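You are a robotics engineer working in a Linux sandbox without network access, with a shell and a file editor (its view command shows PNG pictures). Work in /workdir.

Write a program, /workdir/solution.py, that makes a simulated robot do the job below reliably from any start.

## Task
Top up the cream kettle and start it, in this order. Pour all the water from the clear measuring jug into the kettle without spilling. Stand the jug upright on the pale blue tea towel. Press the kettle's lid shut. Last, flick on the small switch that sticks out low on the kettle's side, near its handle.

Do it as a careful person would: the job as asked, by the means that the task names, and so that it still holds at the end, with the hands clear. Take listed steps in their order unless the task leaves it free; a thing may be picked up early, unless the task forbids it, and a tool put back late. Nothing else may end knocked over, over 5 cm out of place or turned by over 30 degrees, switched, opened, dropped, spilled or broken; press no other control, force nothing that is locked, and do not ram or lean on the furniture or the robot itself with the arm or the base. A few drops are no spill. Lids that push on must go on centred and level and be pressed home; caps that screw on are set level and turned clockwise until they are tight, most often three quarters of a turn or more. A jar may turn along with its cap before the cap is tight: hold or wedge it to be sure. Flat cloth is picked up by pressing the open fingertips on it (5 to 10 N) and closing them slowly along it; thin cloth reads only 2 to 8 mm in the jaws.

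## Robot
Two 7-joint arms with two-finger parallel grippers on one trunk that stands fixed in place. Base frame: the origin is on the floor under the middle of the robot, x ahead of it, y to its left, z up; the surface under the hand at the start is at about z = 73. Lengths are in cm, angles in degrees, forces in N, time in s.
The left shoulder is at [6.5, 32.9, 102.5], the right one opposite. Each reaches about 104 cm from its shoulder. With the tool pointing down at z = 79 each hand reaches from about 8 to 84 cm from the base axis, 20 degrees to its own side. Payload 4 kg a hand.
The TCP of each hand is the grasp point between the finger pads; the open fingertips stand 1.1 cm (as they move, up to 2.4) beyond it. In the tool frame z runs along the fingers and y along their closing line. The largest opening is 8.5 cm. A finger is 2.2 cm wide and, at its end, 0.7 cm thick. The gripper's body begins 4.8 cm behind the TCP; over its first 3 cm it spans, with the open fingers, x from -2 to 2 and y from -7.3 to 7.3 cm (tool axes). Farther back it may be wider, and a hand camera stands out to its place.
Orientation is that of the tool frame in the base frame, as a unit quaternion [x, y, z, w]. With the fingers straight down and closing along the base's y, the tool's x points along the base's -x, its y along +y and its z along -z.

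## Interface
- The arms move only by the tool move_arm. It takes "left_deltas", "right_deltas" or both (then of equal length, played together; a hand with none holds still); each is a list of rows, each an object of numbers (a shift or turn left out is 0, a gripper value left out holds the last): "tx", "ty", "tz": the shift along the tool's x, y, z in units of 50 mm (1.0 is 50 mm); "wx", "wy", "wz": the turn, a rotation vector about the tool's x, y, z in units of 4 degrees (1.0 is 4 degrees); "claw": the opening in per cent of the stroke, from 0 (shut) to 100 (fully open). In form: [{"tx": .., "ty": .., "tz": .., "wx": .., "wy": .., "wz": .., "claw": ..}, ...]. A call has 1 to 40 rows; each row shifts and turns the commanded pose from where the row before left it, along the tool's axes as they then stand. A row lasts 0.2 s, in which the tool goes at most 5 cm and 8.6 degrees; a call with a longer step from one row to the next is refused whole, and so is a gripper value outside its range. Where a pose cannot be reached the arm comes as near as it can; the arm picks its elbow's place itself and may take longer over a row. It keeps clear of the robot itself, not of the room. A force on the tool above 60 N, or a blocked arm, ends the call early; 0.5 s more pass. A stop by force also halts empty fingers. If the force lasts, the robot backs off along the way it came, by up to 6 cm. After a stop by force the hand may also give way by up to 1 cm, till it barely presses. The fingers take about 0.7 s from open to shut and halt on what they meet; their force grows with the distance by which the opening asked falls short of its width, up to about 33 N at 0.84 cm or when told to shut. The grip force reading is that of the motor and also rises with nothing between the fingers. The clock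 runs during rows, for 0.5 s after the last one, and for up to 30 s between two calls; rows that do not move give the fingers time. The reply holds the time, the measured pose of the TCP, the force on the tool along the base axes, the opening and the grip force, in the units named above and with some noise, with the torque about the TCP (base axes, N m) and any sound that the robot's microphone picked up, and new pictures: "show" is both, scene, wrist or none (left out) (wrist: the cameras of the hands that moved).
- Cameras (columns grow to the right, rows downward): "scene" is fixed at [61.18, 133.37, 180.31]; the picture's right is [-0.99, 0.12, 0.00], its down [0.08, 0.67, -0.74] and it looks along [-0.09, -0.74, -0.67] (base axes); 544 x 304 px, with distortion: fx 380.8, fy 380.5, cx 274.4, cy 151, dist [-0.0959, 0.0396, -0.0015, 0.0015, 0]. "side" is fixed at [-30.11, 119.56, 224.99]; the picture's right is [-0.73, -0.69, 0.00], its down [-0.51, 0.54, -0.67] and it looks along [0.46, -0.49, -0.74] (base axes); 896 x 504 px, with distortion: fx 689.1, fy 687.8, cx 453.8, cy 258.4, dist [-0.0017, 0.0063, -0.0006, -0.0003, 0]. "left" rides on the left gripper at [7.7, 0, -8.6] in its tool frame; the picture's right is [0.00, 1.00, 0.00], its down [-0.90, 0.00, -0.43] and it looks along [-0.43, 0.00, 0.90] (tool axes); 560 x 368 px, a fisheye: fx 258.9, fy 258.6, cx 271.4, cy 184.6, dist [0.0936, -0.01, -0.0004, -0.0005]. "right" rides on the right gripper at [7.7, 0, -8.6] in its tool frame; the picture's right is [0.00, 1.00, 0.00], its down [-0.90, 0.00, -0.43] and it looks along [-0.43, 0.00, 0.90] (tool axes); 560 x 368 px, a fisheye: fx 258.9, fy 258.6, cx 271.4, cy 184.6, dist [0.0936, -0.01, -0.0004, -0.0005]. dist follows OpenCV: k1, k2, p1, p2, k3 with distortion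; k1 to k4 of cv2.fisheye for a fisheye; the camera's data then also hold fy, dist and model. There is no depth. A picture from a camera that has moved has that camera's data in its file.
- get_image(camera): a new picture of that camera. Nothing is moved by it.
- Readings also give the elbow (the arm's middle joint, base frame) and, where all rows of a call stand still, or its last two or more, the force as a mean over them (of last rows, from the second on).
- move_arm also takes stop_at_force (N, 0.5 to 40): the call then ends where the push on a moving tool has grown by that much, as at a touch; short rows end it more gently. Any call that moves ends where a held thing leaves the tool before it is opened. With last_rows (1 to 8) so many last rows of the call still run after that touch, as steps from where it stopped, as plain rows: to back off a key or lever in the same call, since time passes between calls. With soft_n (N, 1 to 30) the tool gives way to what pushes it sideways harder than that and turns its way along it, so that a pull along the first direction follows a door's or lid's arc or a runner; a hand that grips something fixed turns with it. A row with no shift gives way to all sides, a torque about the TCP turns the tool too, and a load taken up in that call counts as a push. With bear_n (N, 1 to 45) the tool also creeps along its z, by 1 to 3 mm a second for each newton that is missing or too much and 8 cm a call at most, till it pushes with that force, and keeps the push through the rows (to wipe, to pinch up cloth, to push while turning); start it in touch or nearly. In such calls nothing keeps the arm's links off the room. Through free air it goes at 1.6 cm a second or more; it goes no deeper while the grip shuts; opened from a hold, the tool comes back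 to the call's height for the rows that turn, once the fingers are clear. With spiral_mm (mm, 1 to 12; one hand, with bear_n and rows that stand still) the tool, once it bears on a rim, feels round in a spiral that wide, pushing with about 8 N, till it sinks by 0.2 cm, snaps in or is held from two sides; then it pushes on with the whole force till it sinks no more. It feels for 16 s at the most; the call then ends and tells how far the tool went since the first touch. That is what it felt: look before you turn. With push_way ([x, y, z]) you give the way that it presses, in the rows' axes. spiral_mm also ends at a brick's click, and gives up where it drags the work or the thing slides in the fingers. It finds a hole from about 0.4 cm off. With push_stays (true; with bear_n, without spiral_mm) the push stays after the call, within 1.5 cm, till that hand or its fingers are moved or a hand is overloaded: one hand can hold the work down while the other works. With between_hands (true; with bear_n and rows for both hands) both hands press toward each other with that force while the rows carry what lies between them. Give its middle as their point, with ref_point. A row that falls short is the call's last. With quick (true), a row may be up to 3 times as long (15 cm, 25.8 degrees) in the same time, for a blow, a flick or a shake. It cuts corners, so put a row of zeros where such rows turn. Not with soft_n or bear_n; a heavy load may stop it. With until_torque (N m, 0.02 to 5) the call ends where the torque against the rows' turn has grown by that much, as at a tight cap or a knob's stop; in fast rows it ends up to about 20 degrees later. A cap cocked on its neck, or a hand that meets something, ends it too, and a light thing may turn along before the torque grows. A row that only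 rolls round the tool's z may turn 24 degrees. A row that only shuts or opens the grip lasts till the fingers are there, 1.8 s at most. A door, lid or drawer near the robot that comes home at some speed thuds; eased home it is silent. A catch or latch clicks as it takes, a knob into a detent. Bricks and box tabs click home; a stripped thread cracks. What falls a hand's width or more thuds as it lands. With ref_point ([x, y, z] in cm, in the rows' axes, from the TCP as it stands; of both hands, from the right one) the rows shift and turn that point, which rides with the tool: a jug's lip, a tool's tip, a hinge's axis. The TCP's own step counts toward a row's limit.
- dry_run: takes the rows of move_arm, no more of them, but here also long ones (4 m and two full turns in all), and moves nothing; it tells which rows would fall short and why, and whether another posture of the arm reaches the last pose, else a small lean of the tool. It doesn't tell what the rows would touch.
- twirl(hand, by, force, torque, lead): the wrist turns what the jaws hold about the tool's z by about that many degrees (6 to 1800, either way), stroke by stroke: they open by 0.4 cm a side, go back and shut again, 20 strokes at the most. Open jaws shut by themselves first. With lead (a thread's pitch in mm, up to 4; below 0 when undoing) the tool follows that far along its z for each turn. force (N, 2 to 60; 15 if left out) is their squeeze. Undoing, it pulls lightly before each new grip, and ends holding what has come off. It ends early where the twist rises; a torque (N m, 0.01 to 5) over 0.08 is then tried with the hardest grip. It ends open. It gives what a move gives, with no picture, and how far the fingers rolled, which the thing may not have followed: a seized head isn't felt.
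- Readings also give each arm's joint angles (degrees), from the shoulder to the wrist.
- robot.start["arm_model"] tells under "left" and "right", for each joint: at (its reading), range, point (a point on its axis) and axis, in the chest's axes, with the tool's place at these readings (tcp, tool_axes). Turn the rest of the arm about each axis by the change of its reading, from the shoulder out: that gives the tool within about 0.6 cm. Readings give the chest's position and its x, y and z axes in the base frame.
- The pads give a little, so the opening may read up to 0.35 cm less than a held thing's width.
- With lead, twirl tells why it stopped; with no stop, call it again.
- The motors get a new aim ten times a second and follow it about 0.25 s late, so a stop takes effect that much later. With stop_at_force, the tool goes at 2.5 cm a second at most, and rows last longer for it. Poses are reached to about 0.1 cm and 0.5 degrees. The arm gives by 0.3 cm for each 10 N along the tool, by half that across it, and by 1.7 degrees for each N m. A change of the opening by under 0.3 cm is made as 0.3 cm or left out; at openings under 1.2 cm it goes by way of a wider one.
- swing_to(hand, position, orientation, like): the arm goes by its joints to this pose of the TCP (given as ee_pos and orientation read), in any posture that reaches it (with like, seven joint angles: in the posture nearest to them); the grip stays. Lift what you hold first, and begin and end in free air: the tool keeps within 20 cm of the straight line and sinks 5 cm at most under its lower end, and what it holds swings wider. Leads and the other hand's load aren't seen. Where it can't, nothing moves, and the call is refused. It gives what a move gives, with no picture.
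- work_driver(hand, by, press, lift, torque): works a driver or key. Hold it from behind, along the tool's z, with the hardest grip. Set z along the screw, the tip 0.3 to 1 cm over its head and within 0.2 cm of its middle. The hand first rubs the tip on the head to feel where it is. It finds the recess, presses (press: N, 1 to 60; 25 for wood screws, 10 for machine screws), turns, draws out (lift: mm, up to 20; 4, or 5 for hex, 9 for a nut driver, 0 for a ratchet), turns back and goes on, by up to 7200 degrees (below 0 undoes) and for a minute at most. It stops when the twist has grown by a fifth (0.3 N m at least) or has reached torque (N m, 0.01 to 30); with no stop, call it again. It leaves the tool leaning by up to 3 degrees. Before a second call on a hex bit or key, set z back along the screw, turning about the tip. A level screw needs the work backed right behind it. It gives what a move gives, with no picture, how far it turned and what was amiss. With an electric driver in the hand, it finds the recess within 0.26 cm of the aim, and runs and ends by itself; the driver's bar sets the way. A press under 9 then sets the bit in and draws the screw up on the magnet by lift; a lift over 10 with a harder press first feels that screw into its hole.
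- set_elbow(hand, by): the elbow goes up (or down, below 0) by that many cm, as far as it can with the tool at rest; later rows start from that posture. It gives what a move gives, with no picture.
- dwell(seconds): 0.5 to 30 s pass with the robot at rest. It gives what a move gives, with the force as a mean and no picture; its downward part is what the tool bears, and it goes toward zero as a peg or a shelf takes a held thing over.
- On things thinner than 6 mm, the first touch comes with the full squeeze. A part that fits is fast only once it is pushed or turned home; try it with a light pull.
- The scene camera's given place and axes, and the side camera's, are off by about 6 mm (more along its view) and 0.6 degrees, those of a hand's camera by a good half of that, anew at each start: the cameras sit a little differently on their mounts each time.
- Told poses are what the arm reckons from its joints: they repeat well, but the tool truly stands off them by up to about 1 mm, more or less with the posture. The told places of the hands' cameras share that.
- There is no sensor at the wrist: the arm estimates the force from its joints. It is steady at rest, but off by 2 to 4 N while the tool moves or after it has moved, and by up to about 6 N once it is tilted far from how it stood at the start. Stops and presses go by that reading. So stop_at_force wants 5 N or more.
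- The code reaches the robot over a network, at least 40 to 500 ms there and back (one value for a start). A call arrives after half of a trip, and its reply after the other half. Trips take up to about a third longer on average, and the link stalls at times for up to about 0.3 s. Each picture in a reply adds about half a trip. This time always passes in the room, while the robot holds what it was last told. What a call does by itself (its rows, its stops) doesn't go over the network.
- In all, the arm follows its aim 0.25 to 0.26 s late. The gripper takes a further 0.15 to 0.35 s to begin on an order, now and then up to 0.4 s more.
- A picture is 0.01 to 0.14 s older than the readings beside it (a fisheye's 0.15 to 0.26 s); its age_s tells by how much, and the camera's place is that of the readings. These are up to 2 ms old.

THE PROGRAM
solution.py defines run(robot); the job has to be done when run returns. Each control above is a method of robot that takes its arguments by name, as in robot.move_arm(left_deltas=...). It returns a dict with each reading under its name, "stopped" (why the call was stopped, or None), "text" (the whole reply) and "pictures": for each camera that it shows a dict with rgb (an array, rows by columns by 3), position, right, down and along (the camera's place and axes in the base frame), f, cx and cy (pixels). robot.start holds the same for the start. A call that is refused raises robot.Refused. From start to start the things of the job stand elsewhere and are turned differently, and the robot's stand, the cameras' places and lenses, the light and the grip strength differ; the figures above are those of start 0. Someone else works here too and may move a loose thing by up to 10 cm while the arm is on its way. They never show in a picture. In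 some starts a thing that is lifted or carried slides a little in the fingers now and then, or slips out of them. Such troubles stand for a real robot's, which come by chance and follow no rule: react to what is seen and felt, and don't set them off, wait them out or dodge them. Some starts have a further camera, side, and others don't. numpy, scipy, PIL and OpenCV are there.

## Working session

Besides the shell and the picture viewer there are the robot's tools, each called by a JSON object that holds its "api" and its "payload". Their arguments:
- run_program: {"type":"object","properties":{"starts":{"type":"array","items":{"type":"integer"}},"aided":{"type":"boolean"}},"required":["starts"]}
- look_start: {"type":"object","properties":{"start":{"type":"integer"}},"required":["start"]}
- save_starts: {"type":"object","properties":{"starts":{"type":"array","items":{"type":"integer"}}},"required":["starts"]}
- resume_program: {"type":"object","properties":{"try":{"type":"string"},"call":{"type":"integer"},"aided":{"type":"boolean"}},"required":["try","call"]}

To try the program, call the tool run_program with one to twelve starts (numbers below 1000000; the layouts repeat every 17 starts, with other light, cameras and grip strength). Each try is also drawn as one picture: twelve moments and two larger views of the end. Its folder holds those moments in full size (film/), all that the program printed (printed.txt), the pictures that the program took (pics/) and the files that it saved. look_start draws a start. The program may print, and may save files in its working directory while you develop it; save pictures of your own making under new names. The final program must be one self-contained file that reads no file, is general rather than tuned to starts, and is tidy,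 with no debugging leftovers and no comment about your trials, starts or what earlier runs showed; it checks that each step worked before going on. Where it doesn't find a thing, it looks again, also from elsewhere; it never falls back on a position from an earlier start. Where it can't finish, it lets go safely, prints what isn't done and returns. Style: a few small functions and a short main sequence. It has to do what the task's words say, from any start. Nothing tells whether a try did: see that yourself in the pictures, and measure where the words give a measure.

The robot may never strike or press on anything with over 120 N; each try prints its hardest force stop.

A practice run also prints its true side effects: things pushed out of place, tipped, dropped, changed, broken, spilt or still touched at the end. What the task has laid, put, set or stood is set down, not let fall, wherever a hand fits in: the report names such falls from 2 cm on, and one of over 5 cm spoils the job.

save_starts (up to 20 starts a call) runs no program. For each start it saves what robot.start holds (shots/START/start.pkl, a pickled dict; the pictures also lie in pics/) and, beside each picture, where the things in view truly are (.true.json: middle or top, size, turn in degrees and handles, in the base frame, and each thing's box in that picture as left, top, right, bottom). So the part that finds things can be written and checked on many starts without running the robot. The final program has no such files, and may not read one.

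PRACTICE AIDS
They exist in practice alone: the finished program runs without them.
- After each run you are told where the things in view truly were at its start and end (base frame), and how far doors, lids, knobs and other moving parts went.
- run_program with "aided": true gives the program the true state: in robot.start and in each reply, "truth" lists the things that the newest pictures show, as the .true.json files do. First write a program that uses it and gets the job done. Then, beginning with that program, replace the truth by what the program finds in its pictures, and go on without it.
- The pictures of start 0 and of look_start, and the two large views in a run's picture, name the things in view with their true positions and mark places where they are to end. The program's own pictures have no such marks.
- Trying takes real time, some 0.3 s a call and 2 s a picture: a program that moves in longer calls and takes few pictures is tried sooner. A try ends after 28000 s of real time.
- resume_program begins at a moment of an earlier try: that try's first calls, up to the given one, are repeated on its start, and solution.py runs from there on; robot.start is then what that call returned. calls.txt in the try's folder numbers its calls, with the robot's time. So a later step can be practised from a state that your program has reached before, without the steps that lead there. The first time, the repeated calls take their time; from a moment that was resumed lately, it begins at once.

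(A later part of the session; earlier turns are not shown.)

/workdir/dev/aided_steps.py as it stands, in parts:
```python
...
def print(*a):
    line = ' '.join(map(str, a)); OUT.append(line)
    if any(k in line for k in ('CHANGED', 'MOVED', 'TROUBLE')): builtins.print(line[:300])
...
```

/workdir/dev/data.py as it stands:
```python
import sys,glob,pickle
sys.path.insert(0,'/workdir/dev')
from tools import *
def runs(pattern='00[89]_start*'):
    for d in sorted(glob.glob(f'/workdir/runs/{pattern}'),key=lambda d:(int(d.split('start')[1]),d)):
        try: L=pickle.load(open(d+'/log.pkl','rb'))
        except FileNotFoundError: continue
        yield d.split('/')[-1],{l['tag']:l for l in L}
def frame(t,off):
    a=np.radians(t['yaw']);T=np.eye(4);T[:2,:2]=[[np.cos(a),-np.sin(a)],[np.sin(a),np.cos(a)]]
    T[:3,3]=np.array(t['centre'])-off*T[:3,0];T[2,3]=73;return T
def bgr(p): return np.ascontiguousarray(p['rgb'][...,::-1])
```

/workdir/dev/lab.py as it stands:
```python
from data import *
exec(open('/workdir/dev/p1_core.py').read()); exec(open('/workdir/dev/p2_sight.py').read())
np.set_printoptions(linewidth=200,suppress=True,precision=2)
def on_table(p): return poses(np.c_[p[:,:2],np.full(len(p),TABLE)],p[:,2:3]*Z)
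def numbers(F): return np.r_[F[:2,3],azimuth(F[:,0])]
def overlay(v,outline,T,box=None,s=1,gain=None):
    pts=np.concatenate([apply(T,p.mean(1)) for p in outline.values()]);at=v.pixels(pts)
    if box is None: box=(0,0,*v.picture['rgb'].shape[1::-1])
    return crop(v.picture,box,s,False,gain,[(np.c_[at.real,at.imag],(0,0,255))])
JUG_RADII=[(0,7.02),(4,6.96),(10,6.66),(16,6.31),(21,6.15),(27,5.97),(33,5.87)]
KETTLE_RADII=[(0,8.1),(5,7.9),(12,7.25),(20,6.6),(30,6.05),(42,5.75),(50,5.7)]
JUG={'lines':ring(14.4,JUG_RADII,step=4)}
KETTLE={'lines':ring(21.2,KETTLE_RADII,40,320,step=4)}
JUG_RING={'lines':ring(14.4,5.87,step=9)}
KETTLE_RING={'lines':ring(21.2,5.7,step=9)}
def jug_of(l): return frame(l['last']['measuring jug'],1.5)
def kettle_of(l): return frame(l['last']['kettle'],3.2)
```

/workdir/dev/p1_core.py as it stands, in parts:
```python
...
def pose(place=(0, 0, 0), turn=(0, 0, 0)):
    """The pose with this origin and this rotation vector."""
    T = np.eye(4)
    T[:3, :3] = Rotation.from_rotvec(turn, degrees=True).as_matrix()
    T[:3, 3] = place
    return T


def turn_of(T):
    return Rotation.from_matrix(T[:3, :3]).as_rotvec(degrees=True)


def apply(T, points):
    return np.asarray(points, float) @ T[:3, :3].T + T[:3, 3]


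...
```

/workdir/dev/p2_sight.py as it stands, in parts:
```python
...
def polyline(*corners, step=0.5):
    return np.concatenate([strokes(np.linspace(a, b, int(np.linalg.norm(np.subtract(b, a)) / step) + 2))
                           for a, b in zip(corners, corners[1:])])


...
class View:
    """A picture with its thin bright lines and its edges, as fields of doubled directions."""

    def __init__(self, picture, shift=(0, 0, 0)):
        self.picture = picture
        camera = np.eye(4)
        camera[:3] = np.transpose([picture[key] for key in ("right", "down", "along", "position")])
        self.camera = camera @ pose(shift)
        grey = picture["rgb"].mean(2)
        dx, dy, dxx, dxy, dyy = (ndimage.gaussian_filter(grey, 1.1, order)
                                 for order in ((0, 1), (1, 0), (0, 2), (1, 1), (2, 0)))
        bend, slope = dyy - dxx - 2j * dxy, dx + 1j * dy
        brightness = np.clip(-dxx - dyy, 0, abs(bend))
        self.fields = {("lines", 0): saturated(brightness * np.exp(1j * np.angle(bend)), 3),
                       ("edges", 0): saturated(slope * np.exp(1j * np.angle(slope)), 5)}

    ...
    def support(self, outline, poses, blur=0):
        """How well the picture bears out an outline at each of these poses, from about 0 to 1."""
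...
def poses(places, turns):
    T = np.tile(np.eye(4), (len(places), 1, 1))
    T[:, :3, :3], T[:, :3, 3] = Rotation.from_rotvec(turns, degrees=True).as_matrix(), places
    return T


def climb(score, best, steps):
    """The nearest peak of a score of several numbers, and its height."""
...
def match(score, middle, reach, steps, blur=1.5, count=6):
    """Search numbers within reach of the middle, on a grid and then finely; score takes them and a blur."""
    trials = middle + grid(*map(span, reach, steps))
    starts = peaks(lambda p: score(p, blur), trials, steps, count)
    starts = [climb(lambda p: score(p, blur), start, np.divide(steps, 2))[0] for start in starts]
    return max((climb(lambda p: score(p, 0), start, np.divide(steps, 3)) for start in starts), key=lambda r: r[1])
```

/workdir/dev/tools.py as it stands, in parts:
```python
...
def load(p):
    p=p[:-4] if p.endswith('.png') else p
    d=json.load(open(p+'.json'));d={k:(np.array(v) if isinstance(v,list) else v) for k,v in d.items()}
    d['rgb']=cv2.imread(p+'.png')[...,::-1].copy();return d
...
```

View /workdir/tmp/m.png

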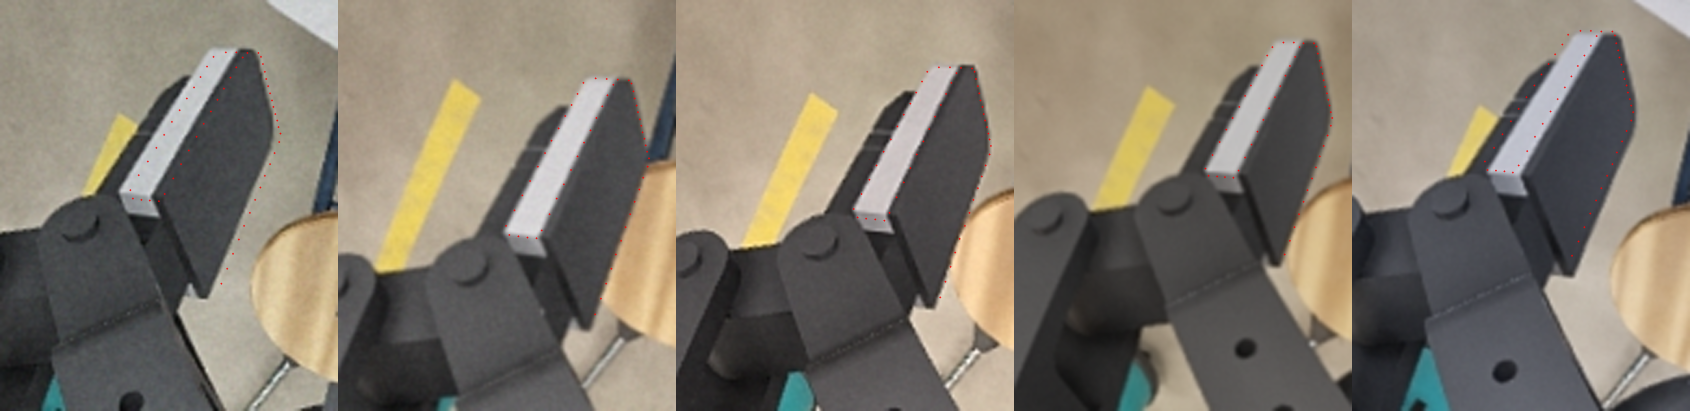

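```bash
cd /workdir && sed -i 's/def __init__(self, picture, shift=(0, 0, 0)):/def __init__(self, picture, mount=np.eye(4)):/; s/self.camera = camera @ pose(shift)/self.camera = camera @ mount/' dev/p2_sight.py && cat >> dev/lab.py <<'E'
PAD=np.concatenate([polyline([0.95,4.47,1.0],[0.95,4.47,-2.48],[0.95,5.01,-2.48],[0.95,5.01,1.0],[0.95,4.19,1.0],[-0.95,4.19,1.0],[-0.95,4.19,-2.48],step=.25)])
FINGERS={'edges':np.concatenate([PAD,PAD*[1,-1,1]])}
def calibrate(views,roll=True):
    def score(p,blur):
        E=poses(p[:,:3],p[:,3:]*Z if p.shape[1]>3 else 0*p)
        return np.mean([v.support(FINGERS,v.camera@E@np.linalg.inv(v.camera)@T,blur) for v,T in views],0)
    p,s=match(score,np.zeros(3),[1.2,1.2,1.6],[.12,.12,.4],2.0)
    if roll: p,s=climb(lambda p:score(p,0),np.r_[p,0],[.02,.02,.05,.2])
    return np.linalg.inv(pose(p[:3],Z*(p[3] if roll else 0))),s
def mount_of(n,L,cache={}):
    f='/workdir/tmp/fmounts.pkl'
    if not cache and os.path.exists(f): cache.update(pickle.load(open(f,'rb')))
    if n not in cache:
        cache[n]=calibrate([(View(L[t]['pic']),L[t]['tool']) for t in('over1','over2')])[0];pickle.dump(cache,open(f,'wb'))
    return cache[n]
E
cat > tmp/e6.py <<'E'
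import sys,time;sys.path.insert(0,'/workdir/dev')
from lab import *
M=pickle.load(open('/workdir/tmp/mounts.pkl','rb'));E={}
for n,L in runs():
    t0=time.time();m=mount_of(n,L);s=f'{n[4:]:8s} {np.r_[m[:3,3],turn_of(m)[2]]} {time.time()-t0:.1f}s'
    for t in('jug0','jug2','pinch_hi','pinch_lo','hover','ready'):
        if t not in L: continue
        v=View(L[t]['pic'],m);F=jug_of(L[t])
        p,q=match(lambda p,b:v.support(JUG,on_table(p),b),numbers(F)+[.2,-.3,3],[1.5,1.5,20],[.25,.25,8])
        D=np.linalg.inv(F)@on_table(p[None])[0];e=np.r_[D[:2,3],turn_of(D)[2]];E.setdefault(t,[]).append(np.r_[e,apply(D,[9.5,0,0])[1]])
        s+=f' | {e[0]:5.2f} {e[1]:5.2f} {e[2]:4.1f} q{q:.2f}'
    print(s)
for t in E: print(t,np.mean(E[t],0),np.std(E[t],0),abs(np.array(E[t])).max(0))
E
time python3 tmp/e6.py
```

```text
start0   [0.49 0.03 0.56 0.3 ] 1.1s |  0.19 -0.14  0.8 q0.63 |  0.09 -0.06 -0.8 q0.69 | -0.12 -0.10  0.0 q0.77 | -0.02 -0.13  0.5 q0.61 |  0.19  0.18 -0.8 q0.63 |  0.08  0.03  0.5 q0.57
start1   [-0.2  -0.17 -0.33 -0.17] 1.1s |  0.02 -0.11 -0.2 q0.46 |  0.13  0.04 -0.0 q0.60 |  0.03  0.31 -1.0 q0.73 |  0.09  0.22 -16.2 q0.57 |  0.17  0.13  0.7 q0.66 |  0.08 -0.09 -1.0 q0.80
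start2   [-0.22  0.12 -0.18  0.  ] 1.1s |  0.11 -0.08 45.0 q0.66 |  0.02  0.00 -0.3 q0.64 |  0.05  0.04  2.8 q0.58 |  0.01  0.11 -15.7 q0.53 | -0.09 -0.12 -0.2 q0.77 |  0.03 -0.13 13.3 q0.46
start3   [ 0.23 -0.22  0.11 -0.3 ] 1.1s | -0.01 -0.01  0.0 q0.47 |  0.13  0.07 -0.7 q0.63 | -0.12  0.29 -0.2 q0.79 | -0.11  0.17 -0.2 q0.65 |  0.17  0.08 -1.3 q0.69 |  0.10  0.06  0.0 q0.77
start4   [-0.25 -0.51  0.55 -0.08] 1.1s | -0.02 -0.07 -1.0 q0.68 |  0.05 -0.11 -0.5 q0.65 |  0.10 -0.12 -0.5 q0.59 |  0.07 -0.10 -0.8 q0.53 | -0.05 -0.07 -2.2 q0.70 | -0.08 -0.03 -2.8 q0.74
start5   [0.22 0.1  0.25 0.17] 1.0s |  0.04  0.07 -1.2 q0.66 |  0.12  0.08 -0.5 q0.74 |  0.15  0.09  0.7 q0.65 |  0.19  0.10 33.5 q0.49 |  0.14 -0.19 -0.2 q0.71 |  0.09 -0.02  0.3 q0.86
start6   [ 0.26 -0.15  0.41  0.25] 1.0s |  0.30 -0.59 -48.8 q0.48 |  0.04 -0.16 -1.8 q0.51 | -0.26 -0.13 -0.3 q0.63 | -0.38 -0.10  1.3 q0.56 | -0.16 -0.24 -2.5 q0.64 | -0.18 -0.24 -1.5 q0.42
start7   [0.28 0.3  0.8  0.1 ] 1.1s |  0.31  0.18 -0.8 q0.50 |  0.06  0.09 -1.2 q0.73 |  0.10  0.17 -1.0 q0.71 |  0.00  0.06 -2.8 q0.71 |  0.27 -0.14 -0.5 q0.68 |  0.15 -0.01  5.2 q0.60
start8   [-0.29 -0.4   0.14 -0.43] 1.1s | -0.16  0.10  1.3 q0.72 | -0.04  0.00 -0.2 q0.76 |  0.07  0.06 -0.3 q0.76 |  0.06  0.08  0.0 q0.70 | -0.10 -0.20  0.3 q0.68 | -0.07 -0.09 -5.5 q0.54
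start9   [ 0.21  0.33 -0.17  0.45] 1.0s | -0.32 -0.14  1.5 q0.62 | -0.09 -0.14 -1.0 q0.72 | -0.05  0.08 -0.3 q0.65 | -0.08  0.02 -6.0 q0.48
start10  [0.51 0.1  0.58 0.2 ] 1.0s |  0.32 -0.03  0.0 q0.69 |  0.10  0.10 -0.8 q0.75 | -0.11  0.07  0.0 q0.78 | -0.12  0.01 -2.8 q0.60 |  0.33  0.14 -0.2 q0.72 |  0.15  0.06  3.7 q0.50
start11  [ 0.03 -0.3   0.41  0.2 ] 1.0s |  0.09 -0.32 -1.0 q0.66 |  0.01 -0.24 -0.2 q0.67 | -0.06 -0.08  0.0 q0.79 | -0.07 -0.09  0.0 q0.69 |  0.16 -0.25 -1.8 q0.73 | -0.01 -0.13 -0.3 q0.88
start12  [-0.08 -0.08 -0.61  0.17] 1.1s | -0.05  0.08 61.3 q0.57 | -0.22 -0.19  0.2 q0.74 |  0.09 -0.05  0.2 q0.78 |  0.09 -0.06 -7.0 q0.60 | -0.06 -0.32 -0.5 q0.76 |  0.02 -0.09  0.3 q0.79
start13  [-0.03 -0.17  0.08 -0.13] 1.1s |  0.13 -0.12  1.0 q0.75 |  0.07 -0.01 -0.2 q0.80 | -0.14 -0.13 -1.7 q0.73 | -0.17 -0.12 -1.0 q0.65
start14  [ 0.45  0.34  0.29 -0.4 ] 1.1s | -0.03 -0.13  1.2 q0.57 | -0.06 -0.05 -0.7 q0.65 |  0.02  0.02 -10.2 q0.61 | -0.03  0.06 -22.3 q0.48 |  0.29  0.10 -1.5 q0.67 |  0.21  0.06 -0.3 q0.64
start15  [ 0.23 -0.23 -0.06 -0.03] 1.0s |  0.15 -0.09  1.8 q0.74 |  0.09 -0.02 -0.8 q0.74 |  0.00  0.02 -0.2 q0.79 | -0.05  0.03 -0.2 q0.69 |  0.19  0.01  0.2 q0.89 |  0.18  0.02 -1.5 q0.87
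start16  [0.28 0.26 0.3  0.23] 1.0s |  0.13 -0.18 -0.7 q0.50 |  0.13 -0.08  0.2 q0.63 |  0.12 -0.15 -0.8 q0.70 |  0.08  0.02  1.0 q0.90
jug0 [ 0.07 -0.09  3.55  0.4 ] [ 0.16  0.17 21.66  3.19] [ 0.32  0.59 61.33  8.41]
jug2 [ 0.04 -0.04 -0.55 -0.13] [0.09 0.1  0.5  0.13] [0.22 0.24 1.83 0.47]
pinch_hi [-0.01  0.04 -0.75 -0.09] [0.11 0.13 2.6  0.45] [ 0.26  0.31 10.17  1.66]
pinch_lo [-0.03  0.02 -2.48 -0.4 ] [ 0.13  0.1  11.55  1.83] [ 0.38  0.22 33.5   5.34]
hover [ 0.1  -0.07 -0.76 -0.19] [0.15 0.16 0.91 0.24] [0.33 0.32 2.5  0.65]
ready [ 0.06 -0.04  0.76  0.09] [0.1  0.09 4.12 0.68] [ 0.21  0.24 13.33  2.06]
real	0m41.553s
user	0m40.870s
sys	0m0.631s
```

```bash
cd /workdir && ls && ls dev tmp && cat dev/p1_core.py
```

```text
dev
pics
runs
shots
solution.py
start0
tmp
dev:
aided_steps.py
base.py
data.py
e1.py
e2.py
e3.py
e4.py
expl.py
fake.py
lab.py
p1_core.py
p2_sight.py
tools.py

tmp:
a.png
avg.py
b.png
c.png
e1.py
e2.py
e3.py
e4.py
e5.py
e6.py
fmounts.pkl
log.pkl
m.png
mont.py
mounts.pkl
plan1.py
plan2.py
show.py
t.py
t1.py
t2.py
t3.py
"""Pour the measuring jug into the kettle, stand it on the towel, shut the lid, switch on.

Lengths are in cm and angles in degrees; poses are 4 x 4 matrices in the base frame.
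The frames of the jug and of the kettle lie on the table under their axis, x toward the handle.
"""
import cv2
import numpy as np
from scipy import ndimage, optimize, signal, spatial
from scipy.spatial.transform import Rotation

X, Y, Z = np.eye(3)
TABLE = 73.0


class Trouble(Exception):
    """A step did not work out."""


# ---------------------------------------------------------------- geometry

def unit(v):
    return np.asarray(v, float) / np.linalg.norm(v, axis=-1, keepdims=True)


def heading(angle):
    a = np.radians(angle)
    return np.stack([np.cos(a), np.sin(a), 0 * a], -1)


def azimuth(v):
    return np.degrees(np.arctan2(v[1], v[0]))


def wrap(angle):
    return (angle + 180) % 360 - 180


def pose(place=(0, 0, 0), turn=(0, 0, 0)):
    """The pose with this origin and this rotation vector."""
    T = np.eye(4)
    T[:3, :3] = Rotation.from_rotvec(turn, degrees=True).as_matrix()
    T[:3, 3] = place
    return T


def turn_of(T):
    return Rotation.from_matrix(T[:3, :3]).as_rotvec(degrees=True)


def apply(T, points):
    return np.asarray(points, float) @ T[:3, :3].T + T[:3, 3]


def raised(T, by):
    return pose(Z * by) @ T


def backed(T, by):
    return T @ pose(-Z * by)


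def pointing(place, course, pitch, roll=0):
    """A tool pose that points along a course, pitched down; with no roll the camera is on top."""
    return pose(place, Z * course) @ pose(turn=Y * (90 + pitch)) @ pose(turn=Z * (180 + roll))


def apart(A, B):
    """The distance and the angle between two poses."""
    return np.linalg.norm(A[:3, 3] - B[:3, 3]), np.linalg.norm(turn_of(np.linalg.inv(A) @ B))


def eased(steps):
    """Fractions of a way that starts and ends gently, its longest step 1 / steps."""
    n = max(1, int(np.ceil(steps * np.pi / 2)))
    return (1 - np.cos(np.pi * np.arange(1, n + 1) / n)) / 2


def line(A, B, cm=4.5, degrees=8.0):
    distance, angle = apart(A, B)
    shift, turn = B[:3, 3] - A[:3, 3], turn_of(np.linalg.inv(A) @ B)
    return [pose(shift * u) @ A @ pose(turn=turn * u) for u in eased(max(distance / cm, angle / degrees))]


# ---------------------------------------------------------------- the arms

SHOULDER = np.array([6.0, 33.0, 102.5])
UPPER_ARM, FOREARM, HAND = 42.1, 31.4, 31.0
FINGERTIP = 2.4
CAMERA_PLACE, CAMERA_DIP = np.array([7.7, 0, -8.6]), 25.5


def wrist_of(T):
    return apply(T, -Z * HAND) - SHOULDER


def posture(T, bend=1):
    """The left arm's joint angles for a tool pose, with the elbow up and the wrist bent this way."""
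    wrist = wrist_of(T)
    span = np.clip(np.linalg.norm(wrist), 15, UPPER_ARM + FOREARM - 0.1)
    rise = np.arccos((UPPER_ARM ** 2 + span ** 2 - FOREARM ** 2) / (2 * UPPER_ARM * span))
    q2 = np.degrees(np.arccos(unit(wrist)[2]) - rise)
    q4 = np.degrees(np.arccos((span ** 2 - UPPER_ARM ** 2 - FOREARM ** 2) / (2 * UPPER_ARM * FOREARM)))
    M = pose(turn=-Y * (q2 + q4)) @ pose(turn=-Z * azimuth(wrist)) @ T @ pose(turn=Z * 180)
    q5, q6, q7 = azimuth(bend * M[:, 2]), np.degrees(np.arccos(np.clip(M[2, 2], -1, 1))), 180 - azimuth(bend * M[2])
    return np.array([-azimuth(wrist), q2, 0, q4, q5, bend * q6, wrap(q7)])


def slack(path):
    """Roughly how many cm the left arm has to spare at the worst of these tool poses."""
    def spare(T):
        wrist = wrist_of(T)
        span = np.linalg.norm(wrist)
        return min(span - 25.5, 72 - span, (115 - abs(posture(T)[5])) / 3, 53 - wrist[1], wrist[0] + 14)
    return min(map(spare, path))


def sweep(A, B, cm=3.0, degrees=5.0):
    """A way for the left hand that leads the wrist round the shoulder instead of past it."""
    a, b = wrist_of(A), wrist_of(B)
    ends = np.array([[np.hypot(*w[:2]), azimuth(w), w[2]] for w in (a, b)])
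    turn = turn_of(B @ np.linalg.inv(A))

    def at(u):
        radius, angle, height = ends[0] + u * (ends[1] - ends[0])
        T = pose(turn=turn * u) @ A
        T[:3, 3] = SHOULDER + radius * heading(angle) + height * Z + HAND * T[:3, 2]
        return T
    longest = max(apart(at(u), at(u + 0.1))[0] for u in np.arange(0, 1, 0.1))
    return [at(u) for u in eased(max(10 * longest / cm, np.linalg.norm(turn) / degrees))]


class Arm:
    """One arm: moves it along lists of tool poses and keeps its latest readings."""

    def __init__(self, robot, side):
        self.robot, self.side = robot, side
        self.read(robot.start)
        self.aim = self.pose

    def read(self, reply):
        self.reply = reply
        self.pose = pose(reply[self.side + "_ee_pos"],
                         Rotation.from_quat(reply[self.side + "_orientation"]).as_rotvec(degrees=True))
        self.gap = reply[self.side + "_finger_gap"]

    def rows(self, path, claw=None):
        steps = [np.linalg.inv(A) @ B for A, B in zip([self.aim] + path, path)]
        rows = [dict(zip(("tx", "ty", "tz", "wx", "wy", "wz"), np.r_[S[:3, 3] / 5, turn_of(S) / 4].tolist()))
                for S in steps]
        return rows if claw is None else [dict(row, claw=claw) for row in rows]

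    def feel(self, path, claw=None, **options):
        """Follow the path and tell whether something stopped the hand on its way."""
        for first in range(0, len(path), 40):
            part = path[first:first + 40]
            self.read(self.robot.move_arm(**{self.side + "_deltas": self.rows(part, claw)}, **options))
            self.aim = self.pose if self.reply["stopped"] else part[-1]
            if self.reply["stopped"]:
                return True
        return False

    def follow(self, path, claw=None, **options):
        if self.feel(path, claw, **options):
            raise Trouble(self.reply["stopped"])
        self.check_arrival()

    def check_arrival(self):
        distance, angle = apart(self.pose, self.aim)
        if distance > 1.0 or angle > 3.5:
            self.aim = self.pose
            raise Trouble(f"the {self.side} hand missed its pose by {distance:.1f} cm and {angle:.0f} degrees")

    def go(self, T, cm=4.5, degrees=8.0, **options):
        self.follow(line(self.aim, T, cm, degrees), **options)

    def grip(self, claw):
        self.feel([self.aim] * 6, claw)

    def swing(self, T, like=None):
        """Go by the joints, through free air, to a pose."""
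        like = posture(T) if like is None else like
        quaternion = Rotation.from_matrix(T[:3, :3]).as_quat()
        self.read(self.robot.swing_to(hand=self.side, position=T[:3, 3].tolist(),
                                      orientation=quaternion.tolist(), like=list(map(float, like))))
        self.aim = T
        self.check_arrival()

    def picture(self):
        return self.robot.get_image(camera=self.side)["pictures"][self.side]


def viewpoint(target, course, dip, distance):
    """The tool pose whose camera looks at a target from this distance."""
    T = pointing(target, course, dip - CAMERA_DIP)
    sight = heading(course) * np.cos(np.radians(dip)) - Z * np.sin(np.radians(dip))
    return pose(-sight * distance) @ T @ pose(-CAMERA_PLACE)
```

```bash
cd /workdir && cat dev/p2_sight.py && cat dev/aided_steps.py
```

```text
# ---------------------------------------------------------------- matching outlines to pictures

def saturated(field, grains):
    """A field in which whatever stands well out of the picture's grain counts about alike."""
    return field / (abs(field) + grains * max(np.median(abs(field[field != 0])), 0.05))


def strokes(points, closed=False):
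    """The short straight pieces that join these points."""
    points = np.asarray(points, float)
    pieces = np.stack([points, np.roll(points, -1, 0)], 1)
    return pieces if closed else pieces[:-1]


def polyline(*corners, step=0.5):
    return np.concatenate([strokes(np.linspace(a, b, int(np.linalg.norm(np.subtract(b, a)) / step) + 2))
                           for a, b in zip(corners, corners[1:])])


def ring(height, radius, first=0, last=360, step=6):
    """An arc round z; radius is a number or a table of radii by the angle from the spout."""
    angles = np.arange(first, last + 1, step)
    radii = radius if np.isscalar(radius) else np.interp(abs(angles - 180), *zip(*radius))
    return strokes(heading(angles) * np.reshape(radii, (-1, 1)) + Z * height)


class View:
    """A picture with its thin bright lines and its edges, as fields of doubled directions."""

    def __init__(self, picture, mount=np.eye(4)):
        self.picture = picture
        camera = np.eye(4)
        camera[:3] = np.transpose([picture[key] for key in ("right", "down", "along", "position")])
        self.camera = camera @ mount
        grey = picture["rgb"].mean(2)
        dx, dy, dxx, dxy, dyy = (ndimage.gaussian_filter(grey, 1.1, order)
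                                 for order in ((0, 1), (1, 0), (0, 2), (1, 1), (2, 0)))
        bend, slope = dyy - dxx - 2j * dxy, dx + 1j * dy
        brightness = np.clip(-dxx - dyy, 0, abs(bend))
        self.fields = {("lines", 0): saturated(brightness * np.exp(1j * np.angle(bend)), 3),
                       ("edges", 0): saturated(slope * np.exp(1j * np.angle(slope)), 5)}

    def pixels(self, points):
        """Where points of the base frame are in the picture, as column + 1j * row."""
        x, y, z = np.moveaxis(apply(np.linalg.inv(self.camera), points), -1, 0)
        lens, k, aside = self.picture, self.picture["dist"], x + 1j * y + 1e-9
        if lens["model"] == "fisheye":
            angle = np.arctan2(abs(aside), z)
            flat = aside / abs(aside) * angle * np.polyval([*k[::-1], 1], angle ** 2)
        else:
            flat = aside / np.maximum(z, 1)
            flat = flat * np.polyval([k[4], k[1], k[0], 1], np.minimum(abs(flat) ** 2, 1))
        return lens["cx"] + lens["f"] * flat.real + 1j * (lens["cy"] + lens["fy"] * flat.imag)

    def colours(self, points):
        at = self.pixels(points)
        return np.stack([ndimage.map_coordinates(self.picture["rgb"][..., c], [at.imag, at.real], float, 1, "nearest")
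                         for c in range(3)], -1)

    def support(self, outline, poses, blur=0):
        """How well the picture bears out an outline at each of these poses, from about 0 to 1."""
        votes = []
        for kind, pieces in outline.items():
            if (kind, blur) not in self.fields:
                self.fields[kind, blur] = ndimage.gaussian_filter(self.fields[kind, 0], blur)
            ends = self.pixels(np.einsum("kij,nej->knei", poses[:, :3, :3], pieces) + poses[:, None, None, :3, 3])
            middle, along = ends.mean(-1), ends[..., 1] - ends[..., 0]
            found = ndimage.map_coordinates(self.fields[kind, blur], [middle.imag, middle.real], order=1)
            votes.append(-(found * np.exp(-2j * np.angle(along))).real)
        return np.concatenate(votes, 1).mean(1)


def grid(*axes):
    return np.stack(np.meshgrid(*axes, indexing="ij"), -1).reshape(-1, len(axes))


def span(reach, step):
    return np.arange(-int(reach / step), int(reach / step) + 1) * float(step)


def poses(places, turns):
    T = np.tile(np.eye(4), (len(places), 1, 1))
    T[:, :3, :3], T[:, :3, 3] = Rotation.from_rotvec(turns, degrees=True).as_matrix(), places
    return T


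def climb(score, best, steps):
    """The nearest peak of a score of several numbers, and its height."""
    moves = grid(*[(0, -1, 1)] * len(best)) * steps
    for size in (1, 1 / 2, 1 / 4, 1 / 8):
        for _ in range(12):
            scores = score(best + size * moves)
            best = best + size * moves[scores.argmax()]
            if scores.argmax() == 0:
                break
    return best, scores.max()


def peaks(score, trials, steps, count):
    """The best few of many trial numbers that are not each other's neighbours."""
    scores = np.concatenate([score(part) for part in np.array_split(trials, len(trials) // 2000 + 1)])
    found = []
    while len(found) < count and scores.max() > -np.inf:
        found.append(trials[scores.argmax()])
        scores[(abs(trials - found[-1]) <= 2.5 * np.asarray(steps)).all(1)] = -np.inf
    return found


def match(score, middle, reach, steps, blur=1.5, count=6):
    """Search numbers within reach of the middle, on a grid and then finely; score takes them and a blur."""
    trials = middle + grid(*map(span, reach, steps))
    starts = peaks(lambda p: score(p, blur), trials, steps, count)
    starts = [climb(lambda p: score(p, blur), start, np.divide(steps, 2))[0] for start in starts]
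    return max((climb(lambda p: score(p, 0), start, np.divide(steps, 3)) for start in starts), key=lambda r: r[1])

import pickle, builtins
OUT = []
def print(*a):
    line = ' '.join(map(str, a)); OUT.append(line)
    if any(k in line for k in ('CHANGED', 'MOVED', 'TROUBLE')): builtins.print(line[:300])
LOG = []
LAST = {}
def note(tag, arm, cam=None):
    r = arm.robot.get_image(camera=cam or arm.side)
    pic = r["pictures"][cam or arm.side]
    th = {}
    for t in r.get("truth", []): th.setdefault(t["name"], t)
    for n in ("measuring jug", "kettle", "tea towel"):
        if n in th:
            if n in LAST and np.linalg.norm(np.subtract(th[n]["centre"], LAST[n]["centre"])) > 0.8 and not (n == "measuring jug" and arm.robot.busy): print("   CHANGED", n, LAST[n], th[n])
            LAST[n] = th[n]
    LOG.append(dict(tag=tag, pic=pic, truth=th, last=dict(LAST), tool=arm.pose.copy(), gap=arm.gap))
    s = f"{tag}: q {np.round(arm.reply[arm.side+'_joint angles']).astype(int).tolist()} gap {arm.gap} F {arm.reply[arm.side+'_ft_force']}"
    j = th.get("measuring jug")
    if j and arm.side == 'left' and arm.gap < 1.5 and arm.gap > 0.3:
        inv = np.linalg.inv(arm.pose @ np.linalg.inv(HOLD))
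        s += f" inhand handle {apply(inv, j['handles'][0]).round(1)} centre {apply(inv, j['centre']).round(1)} tilt {j['tilt']}"
    print(s)
    return LAST
def frame(t, off):
    c = np.array(t["centre"]) - off * heading(t["yaw"]); c[2] = TABLE
    return pose(c, Z * t["yaw"])

LIP = np.array([-7.1, 0, 14.5])
HOLD = pose([9.5, 0, 9.0], Y * 2.5) @ backed(pointing((0, 0, 0), -90, 25), 1.0)
OPEN_HOLD = pose(X * 0.5) @ HOLD
READY = backed(OPEN_HOLD, 7)
HOVER = viewpoint(np.array([9.5, 4, 14.5]), -90, 70, 33)
CARRY = 36.5
CLEAR = 114
BULK = np.array([[0, 3, 0, 2], [0, -3, 0, 2], [0, 5, -6, 2.3], [0, -5, -6, 2.3], [8, 0, -10, 3], [-4.4, 0, -10, 2.3],
                 [6.4, 4.3, -15, 3], [6.4, -4.3, -15, 3], [0, 0, -20, 4.5], [0, 0, -30, 4.5]])

def overhead(T):
    above = raised(T, max(0, CLEAR - T[2, 3]))
    while slack([above]) < 1 and np.hypot(*wrist_of(above)[:2]) > 35:
        above = pose(-2 * heading(azimuth(wrist_of(above)))) @ above
    return above

def travel(arm, T, bend=1):
    if arm.aim[2, 3] < CLEAR - 1:
        arm.go(overhead(arm.aim))
    arm.swing(overhead(T), posture(overhead(T), bend))
    if T[2, 3] < CLEAR: arm.go(T)

def room(path, kettle):
    return min((np.linalg.norm((apply(T, BULK[:, :3]) - kettle[:3, 3])[:, :2], axis=1) - BULK[:, 3]).min() for T in path) - 8

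def pinch_arc(jug, by, roll, lean):
    pinch = pointing([9.4, 0, 11.8], 0, 90 - lean, roll)
    return [jug @ pose(turn=Z * by * u) @ pinch for u in np.r_[0, eased(abs(by) / 7)]]

def plan_turn(jug, kettle):
    def lack(spare, wanted): return 4 * max(0, wanted - spare)
    def grasp_cost(by):
        end = jug @ pose(turn=Z * by)
        path = [end @ HOVER, end @ READY, end @ HOLD, raised(end @ HOLD, 26)]
        skew = wrap(azimuth(path[2][:, 2]) - azimuth(wrist_of(path[2])))
        return lack(min(slack(path), room(path[1:3], kettle) + 2, (62 - abs(skew + 80)) / 4), 4 if by else 1)
    def arc_cost(arc):
        ends = [raised(arc[0], 10), raised(arc[-1], 10)]
        rolls = np.unwrap([posture(T)[6] for T in arc[::3] + arc[-1:]], period=360)
        return lack(min(slack(arc[::3] + ends), room(arc[::3], kettle), (172 - abs(rolls).max()) / 3), 2)
    if grasp_cost(0) == 0: return 0, []
    turns = sorted((by for by in range(-240, 241, 10) if by), key=lambda by: grasp_cost(by) + abs(by) / 30)[:12]
    options = [(grasp_cost(0), 0, [])]
    for by in turns:
        for roll in (0, 180):
            for lean in (0, 14):
                arc = pinch_arc(jug, by, roll, lean)
                options.append((grasp_cost(by) + abs(by) / 30 + 1 + lean / 30 + arc_cost(arc), by, arc))
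    best = min(options, key=lambda o: o[0]); print("cost", round(best[0], 1))
    return best[1:]

def pouring(kettle, course, tilt):
    height = np.interp(tilt, [0, 20, 30, 40, 50, 60, 80], [CARRY + LIP[2] - 21.2, 19, 12.5, 8.5, 6, 4.5, 2.5])
    lip = apply(kettle, [-1.5, 0, 21.2 + height])
    return pose(lip, Z * (course + 180)) @ pose(turn=-Y * tilt) @ pose(-LIP)

def elbow_up(arm):
    arm.read(arm.robot.set_elbow(hand=arm.side, by=25)); print("elbow", arm.reply["text"][:200].replace("\n", " | "))

def steps(robot):
    robot.busy = False
    left, right = Arm(robot, "left"), Arm(robot, "right")
    th = {}
    for t in robot.start["truth"]: th.setdefault(t["name"], t)
    LAST.clear(); LAST.update(th)
    for c, p in robot.start["pictures"].items(): LOG.append(dict(tag="start_" + c, pic=p, truth=th, last=th, tool=left.pose, gap=8.5))
    M = np.diag([1, -1, 1, 1.]); T = pointing([36, -52, 119], -115, 90); right.swing(T, posture(M @ T @ M))
    note("towel", right)
    travel(left, viewpoint(np.array([62, 45, 87]), 12, 75, 48)); note("over1", left)
    travel(left, viewpoint(np.array([40, 56, 87]), 35, 103, 45)); t = note("over2", left)
    jug, kettle = frame(t["measuring jug"], 1.5), frame(t["kettle"], 3.2)
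    mouth = apply(kettle, Z * 21.2)
    az = azimuth(mouth - SHOULDER)
    travel(left, viewpoint(mouth, az, 78, 31)); note("kettle1", left)
    rim = apply(jug, Z * 14.4); ja = azimuth(rim - SHOULDER)
    for k, (c, d, r) in enumerate([(-50, 88, 38), (50, 88, 38), (0, 100, 24)]):
        T = viewpoint(rim, ja + c, d, r); print("slack", round(slack([T]), 1))
        if slack([T]) > 0:
            travel(left, T) if T[2, 3] >= CLEAR - 3 else left.go(T)
            t = note(f"jug{k}", left)
    jug = frame(t["measuring jug"], 1.5)
    for attempt in range(4):
        by, arc = plan_turn(jug, frame(t["kettle"], 3.2)); print("turn", by)
        if by:
            travel(left, raised(arc[0], 20)); t = note("pinch_hi", left)
            if apart(jug, frame(t["measuring jug"], 1.5))[0] > 0.7:
                print("MOVED"); jug = frame(t["measuring jug"], 1.5); continue
            left.go(raised(arc[0], 7), claw=70); t = note("pinch_lo", left)
            if apart(jug, frame(t["measuring jug"], 1.5))[0] > 0.7:
                print("MOVED"); jug = frame(t["measuring jug"], 1.5); continue
            left.go(arc[0]); left.grip(0); print("pinch gap", left.gap); robot.busy = True
            left.follow(arc[1:]); left.grip(70); left.go(raised(left.aim, 10)); note("turned", left); robot.busy = False
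            jug = jug @ pose(turn=Z * by)
        travel(left, jug @ HOVER, -1); t = note("hover", left)
        seen = frame(t["measuring jug"], 1.5); print("off", np.round(apart(seen, jug), 1))
        if apart(seen, jug)[0] > 2: print("MOVED"); jug = seen; continue
        jug = seen
        left.go(jug @ READY, claw=40); t = note("ready", left)
        seen = frame(t["measuring jug"], 1.5)
        if apart(seen, jug)[0] > 1: print("MOVED"); jug = seen; continue
        left.go(jug @ OPEN_HOLD, cm=2); note("in", left); robot.busy = True
        left.feel(line(left.aim, jug @ HOLD, 0.2) + [jug @ HOLD] * 4, 0); note("shut", left)
        break
    left.go(raised(left.aim, 3), cm=1); note("lifted", left)
    left.go(raised(left.aim, 23), cm=3); note("high", left)
    look = pose(apply(kettle, Z * CARRY) + 22 * heading(az + 185), Z * (az + 40)) @ HOLD
    left.follow(sweep(left.aim, look)); t = note("look", left); note("look_scene", left, "scene")
    kettle = frame(t["kettle"], 3.2)
    course = azimuth(kettle[:, 0]) + 8
    P = lambda tilts: [pouring(kettle, course, a) @ HOLD for a in tilts]
    left.follow(sweep(left.aim, P([0])[0])); note("pour0", left)
    left.follow(P(45 * eased(45 / 2.5))); note("pour45", left); note("pour45_scene", left, "scene")
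    left.follow(P(np.arange(46, 76.0))); note("pour75", left)
    left.follow(P(list(np.arange(76, 106.0)) + [105] * 5)); note("pour105", left)
    left.follow(P(105 - 105 * eased(105 / 4))); note("poured", left)
    t = note("towel2", right)
    towel = np.array(t["tea towel"]["centre"])
    goal = pose([*towel[:2], TABLE + 0.3], Z * (azimuth(towel - SHOULDER) + 70))
    left.follow(sweep(left.aim, raised(goal, CARRY) @ HOLD, 4, 7)); note("over_towel", left)
    left.go(raised(goal, 18) @ HOLD); elbow_up(left); note("half", left)
    left.go(raised(goal, 4.5) @ HOLD); note("low", left); note("towel3", right)
    hit = left.feel(line(left.aim, raised(goal, -1.5) @ HOLD, 0.4), stop_at_force=6); print("touch", hit, left.pose[2, 3] - (goal @ HOLD)[2, 3])
    note("down", left)
    T = left.aim @ np.linalg.inv(HOLD)
    left.follow(line(left.aim, T @ OPEN_HOLD, 0.2) + [T @ OPEN_HOLD] * 3, 40); note("opened", left)
    left.go(backed(left.aim, 12), cm=2); note("released", left)
    left.go(T @ HOVER); t = note("placed", left); note("towel4", right); print(t.get("measuring jug")); robot.busy = False
    # lid
    travel(left, viewpoint(mouth, az, 75, 32)); t = note("kettle3", left)
    kettle = frame(t["kettle"], 3.2)
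    def touch(angle, off):
        p = apply(kettle @ pose([6.2, 0, 21.5], Y * angle), [-7.45, 0, 2.6 + off])
        return pointing(p, az, 60) @ pose([0.5, 0, -FINGERTIP])
    left.go(raised(touch(82, 3), 8), claw=0); note("lid_near", left); left.go(touch(82, 3))
    left.follow([touch(82, 2), touch(82, 1.2)] + [touch(a, 1.2) for a in np.arange(79, 0, -4)] + [touch(0, 1.2)]); print([l for l in left.reply["text"].split("\n") if "heard" in l])
    hit = left.feel(line(left.aim, touch(0, -1.5), 0.4), stop_at_force=10); print("lid touch", hit, left.pose[2, 3] - touch(0, 0)[2, 3])
    left.go(raised(left.aim, 6))
    left.go(viewpoint(mouth, az, 75, 32), claw=100); t = note("kettle4", left)
    kettle = frame(t["kettle"], 3.2)
    out = azimuth(kettle[:, 0]) - 60
    S = backed(pointing(apply(kettle, 11.3 * heading(-60) + Z * 4.2), out + 180, 73, 180), FINGERTIP)
    travel(left, backed(S, 22)); note("switch_far", left)
    left.go(backed(raised(S, 1.5), 7), claw=0); note("switch_near", left)
    left.go(raised(S, 1.5))
    hit = left.feel(line(left.aim, raised(S, -1.3), 0.4), stop_at_force=8); print("switch", hit, [l for l in left.reply["text"].split("\n") if "heard" in l])
    left.go(raised(S, 1.5)); left.go(backed(raised(S, 1.5), 7)); note("switch_on", left)
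    left.go(backed(S, 30))

class Proxy:
    def __init__(s, r): s.r = r
    def __getattr__(s, n): return getattr(s.r, n)

def run(robot):
    try:
        steps(Proxy(robot))
    except (Trouble, robot.Refused, KeyError) as e:
        print("TROUBLE", repr(e))
    pickle.dump(LOG, open("log.pkl", "wb")); open("out.txt", "w").write("\n".join(OUT))
```

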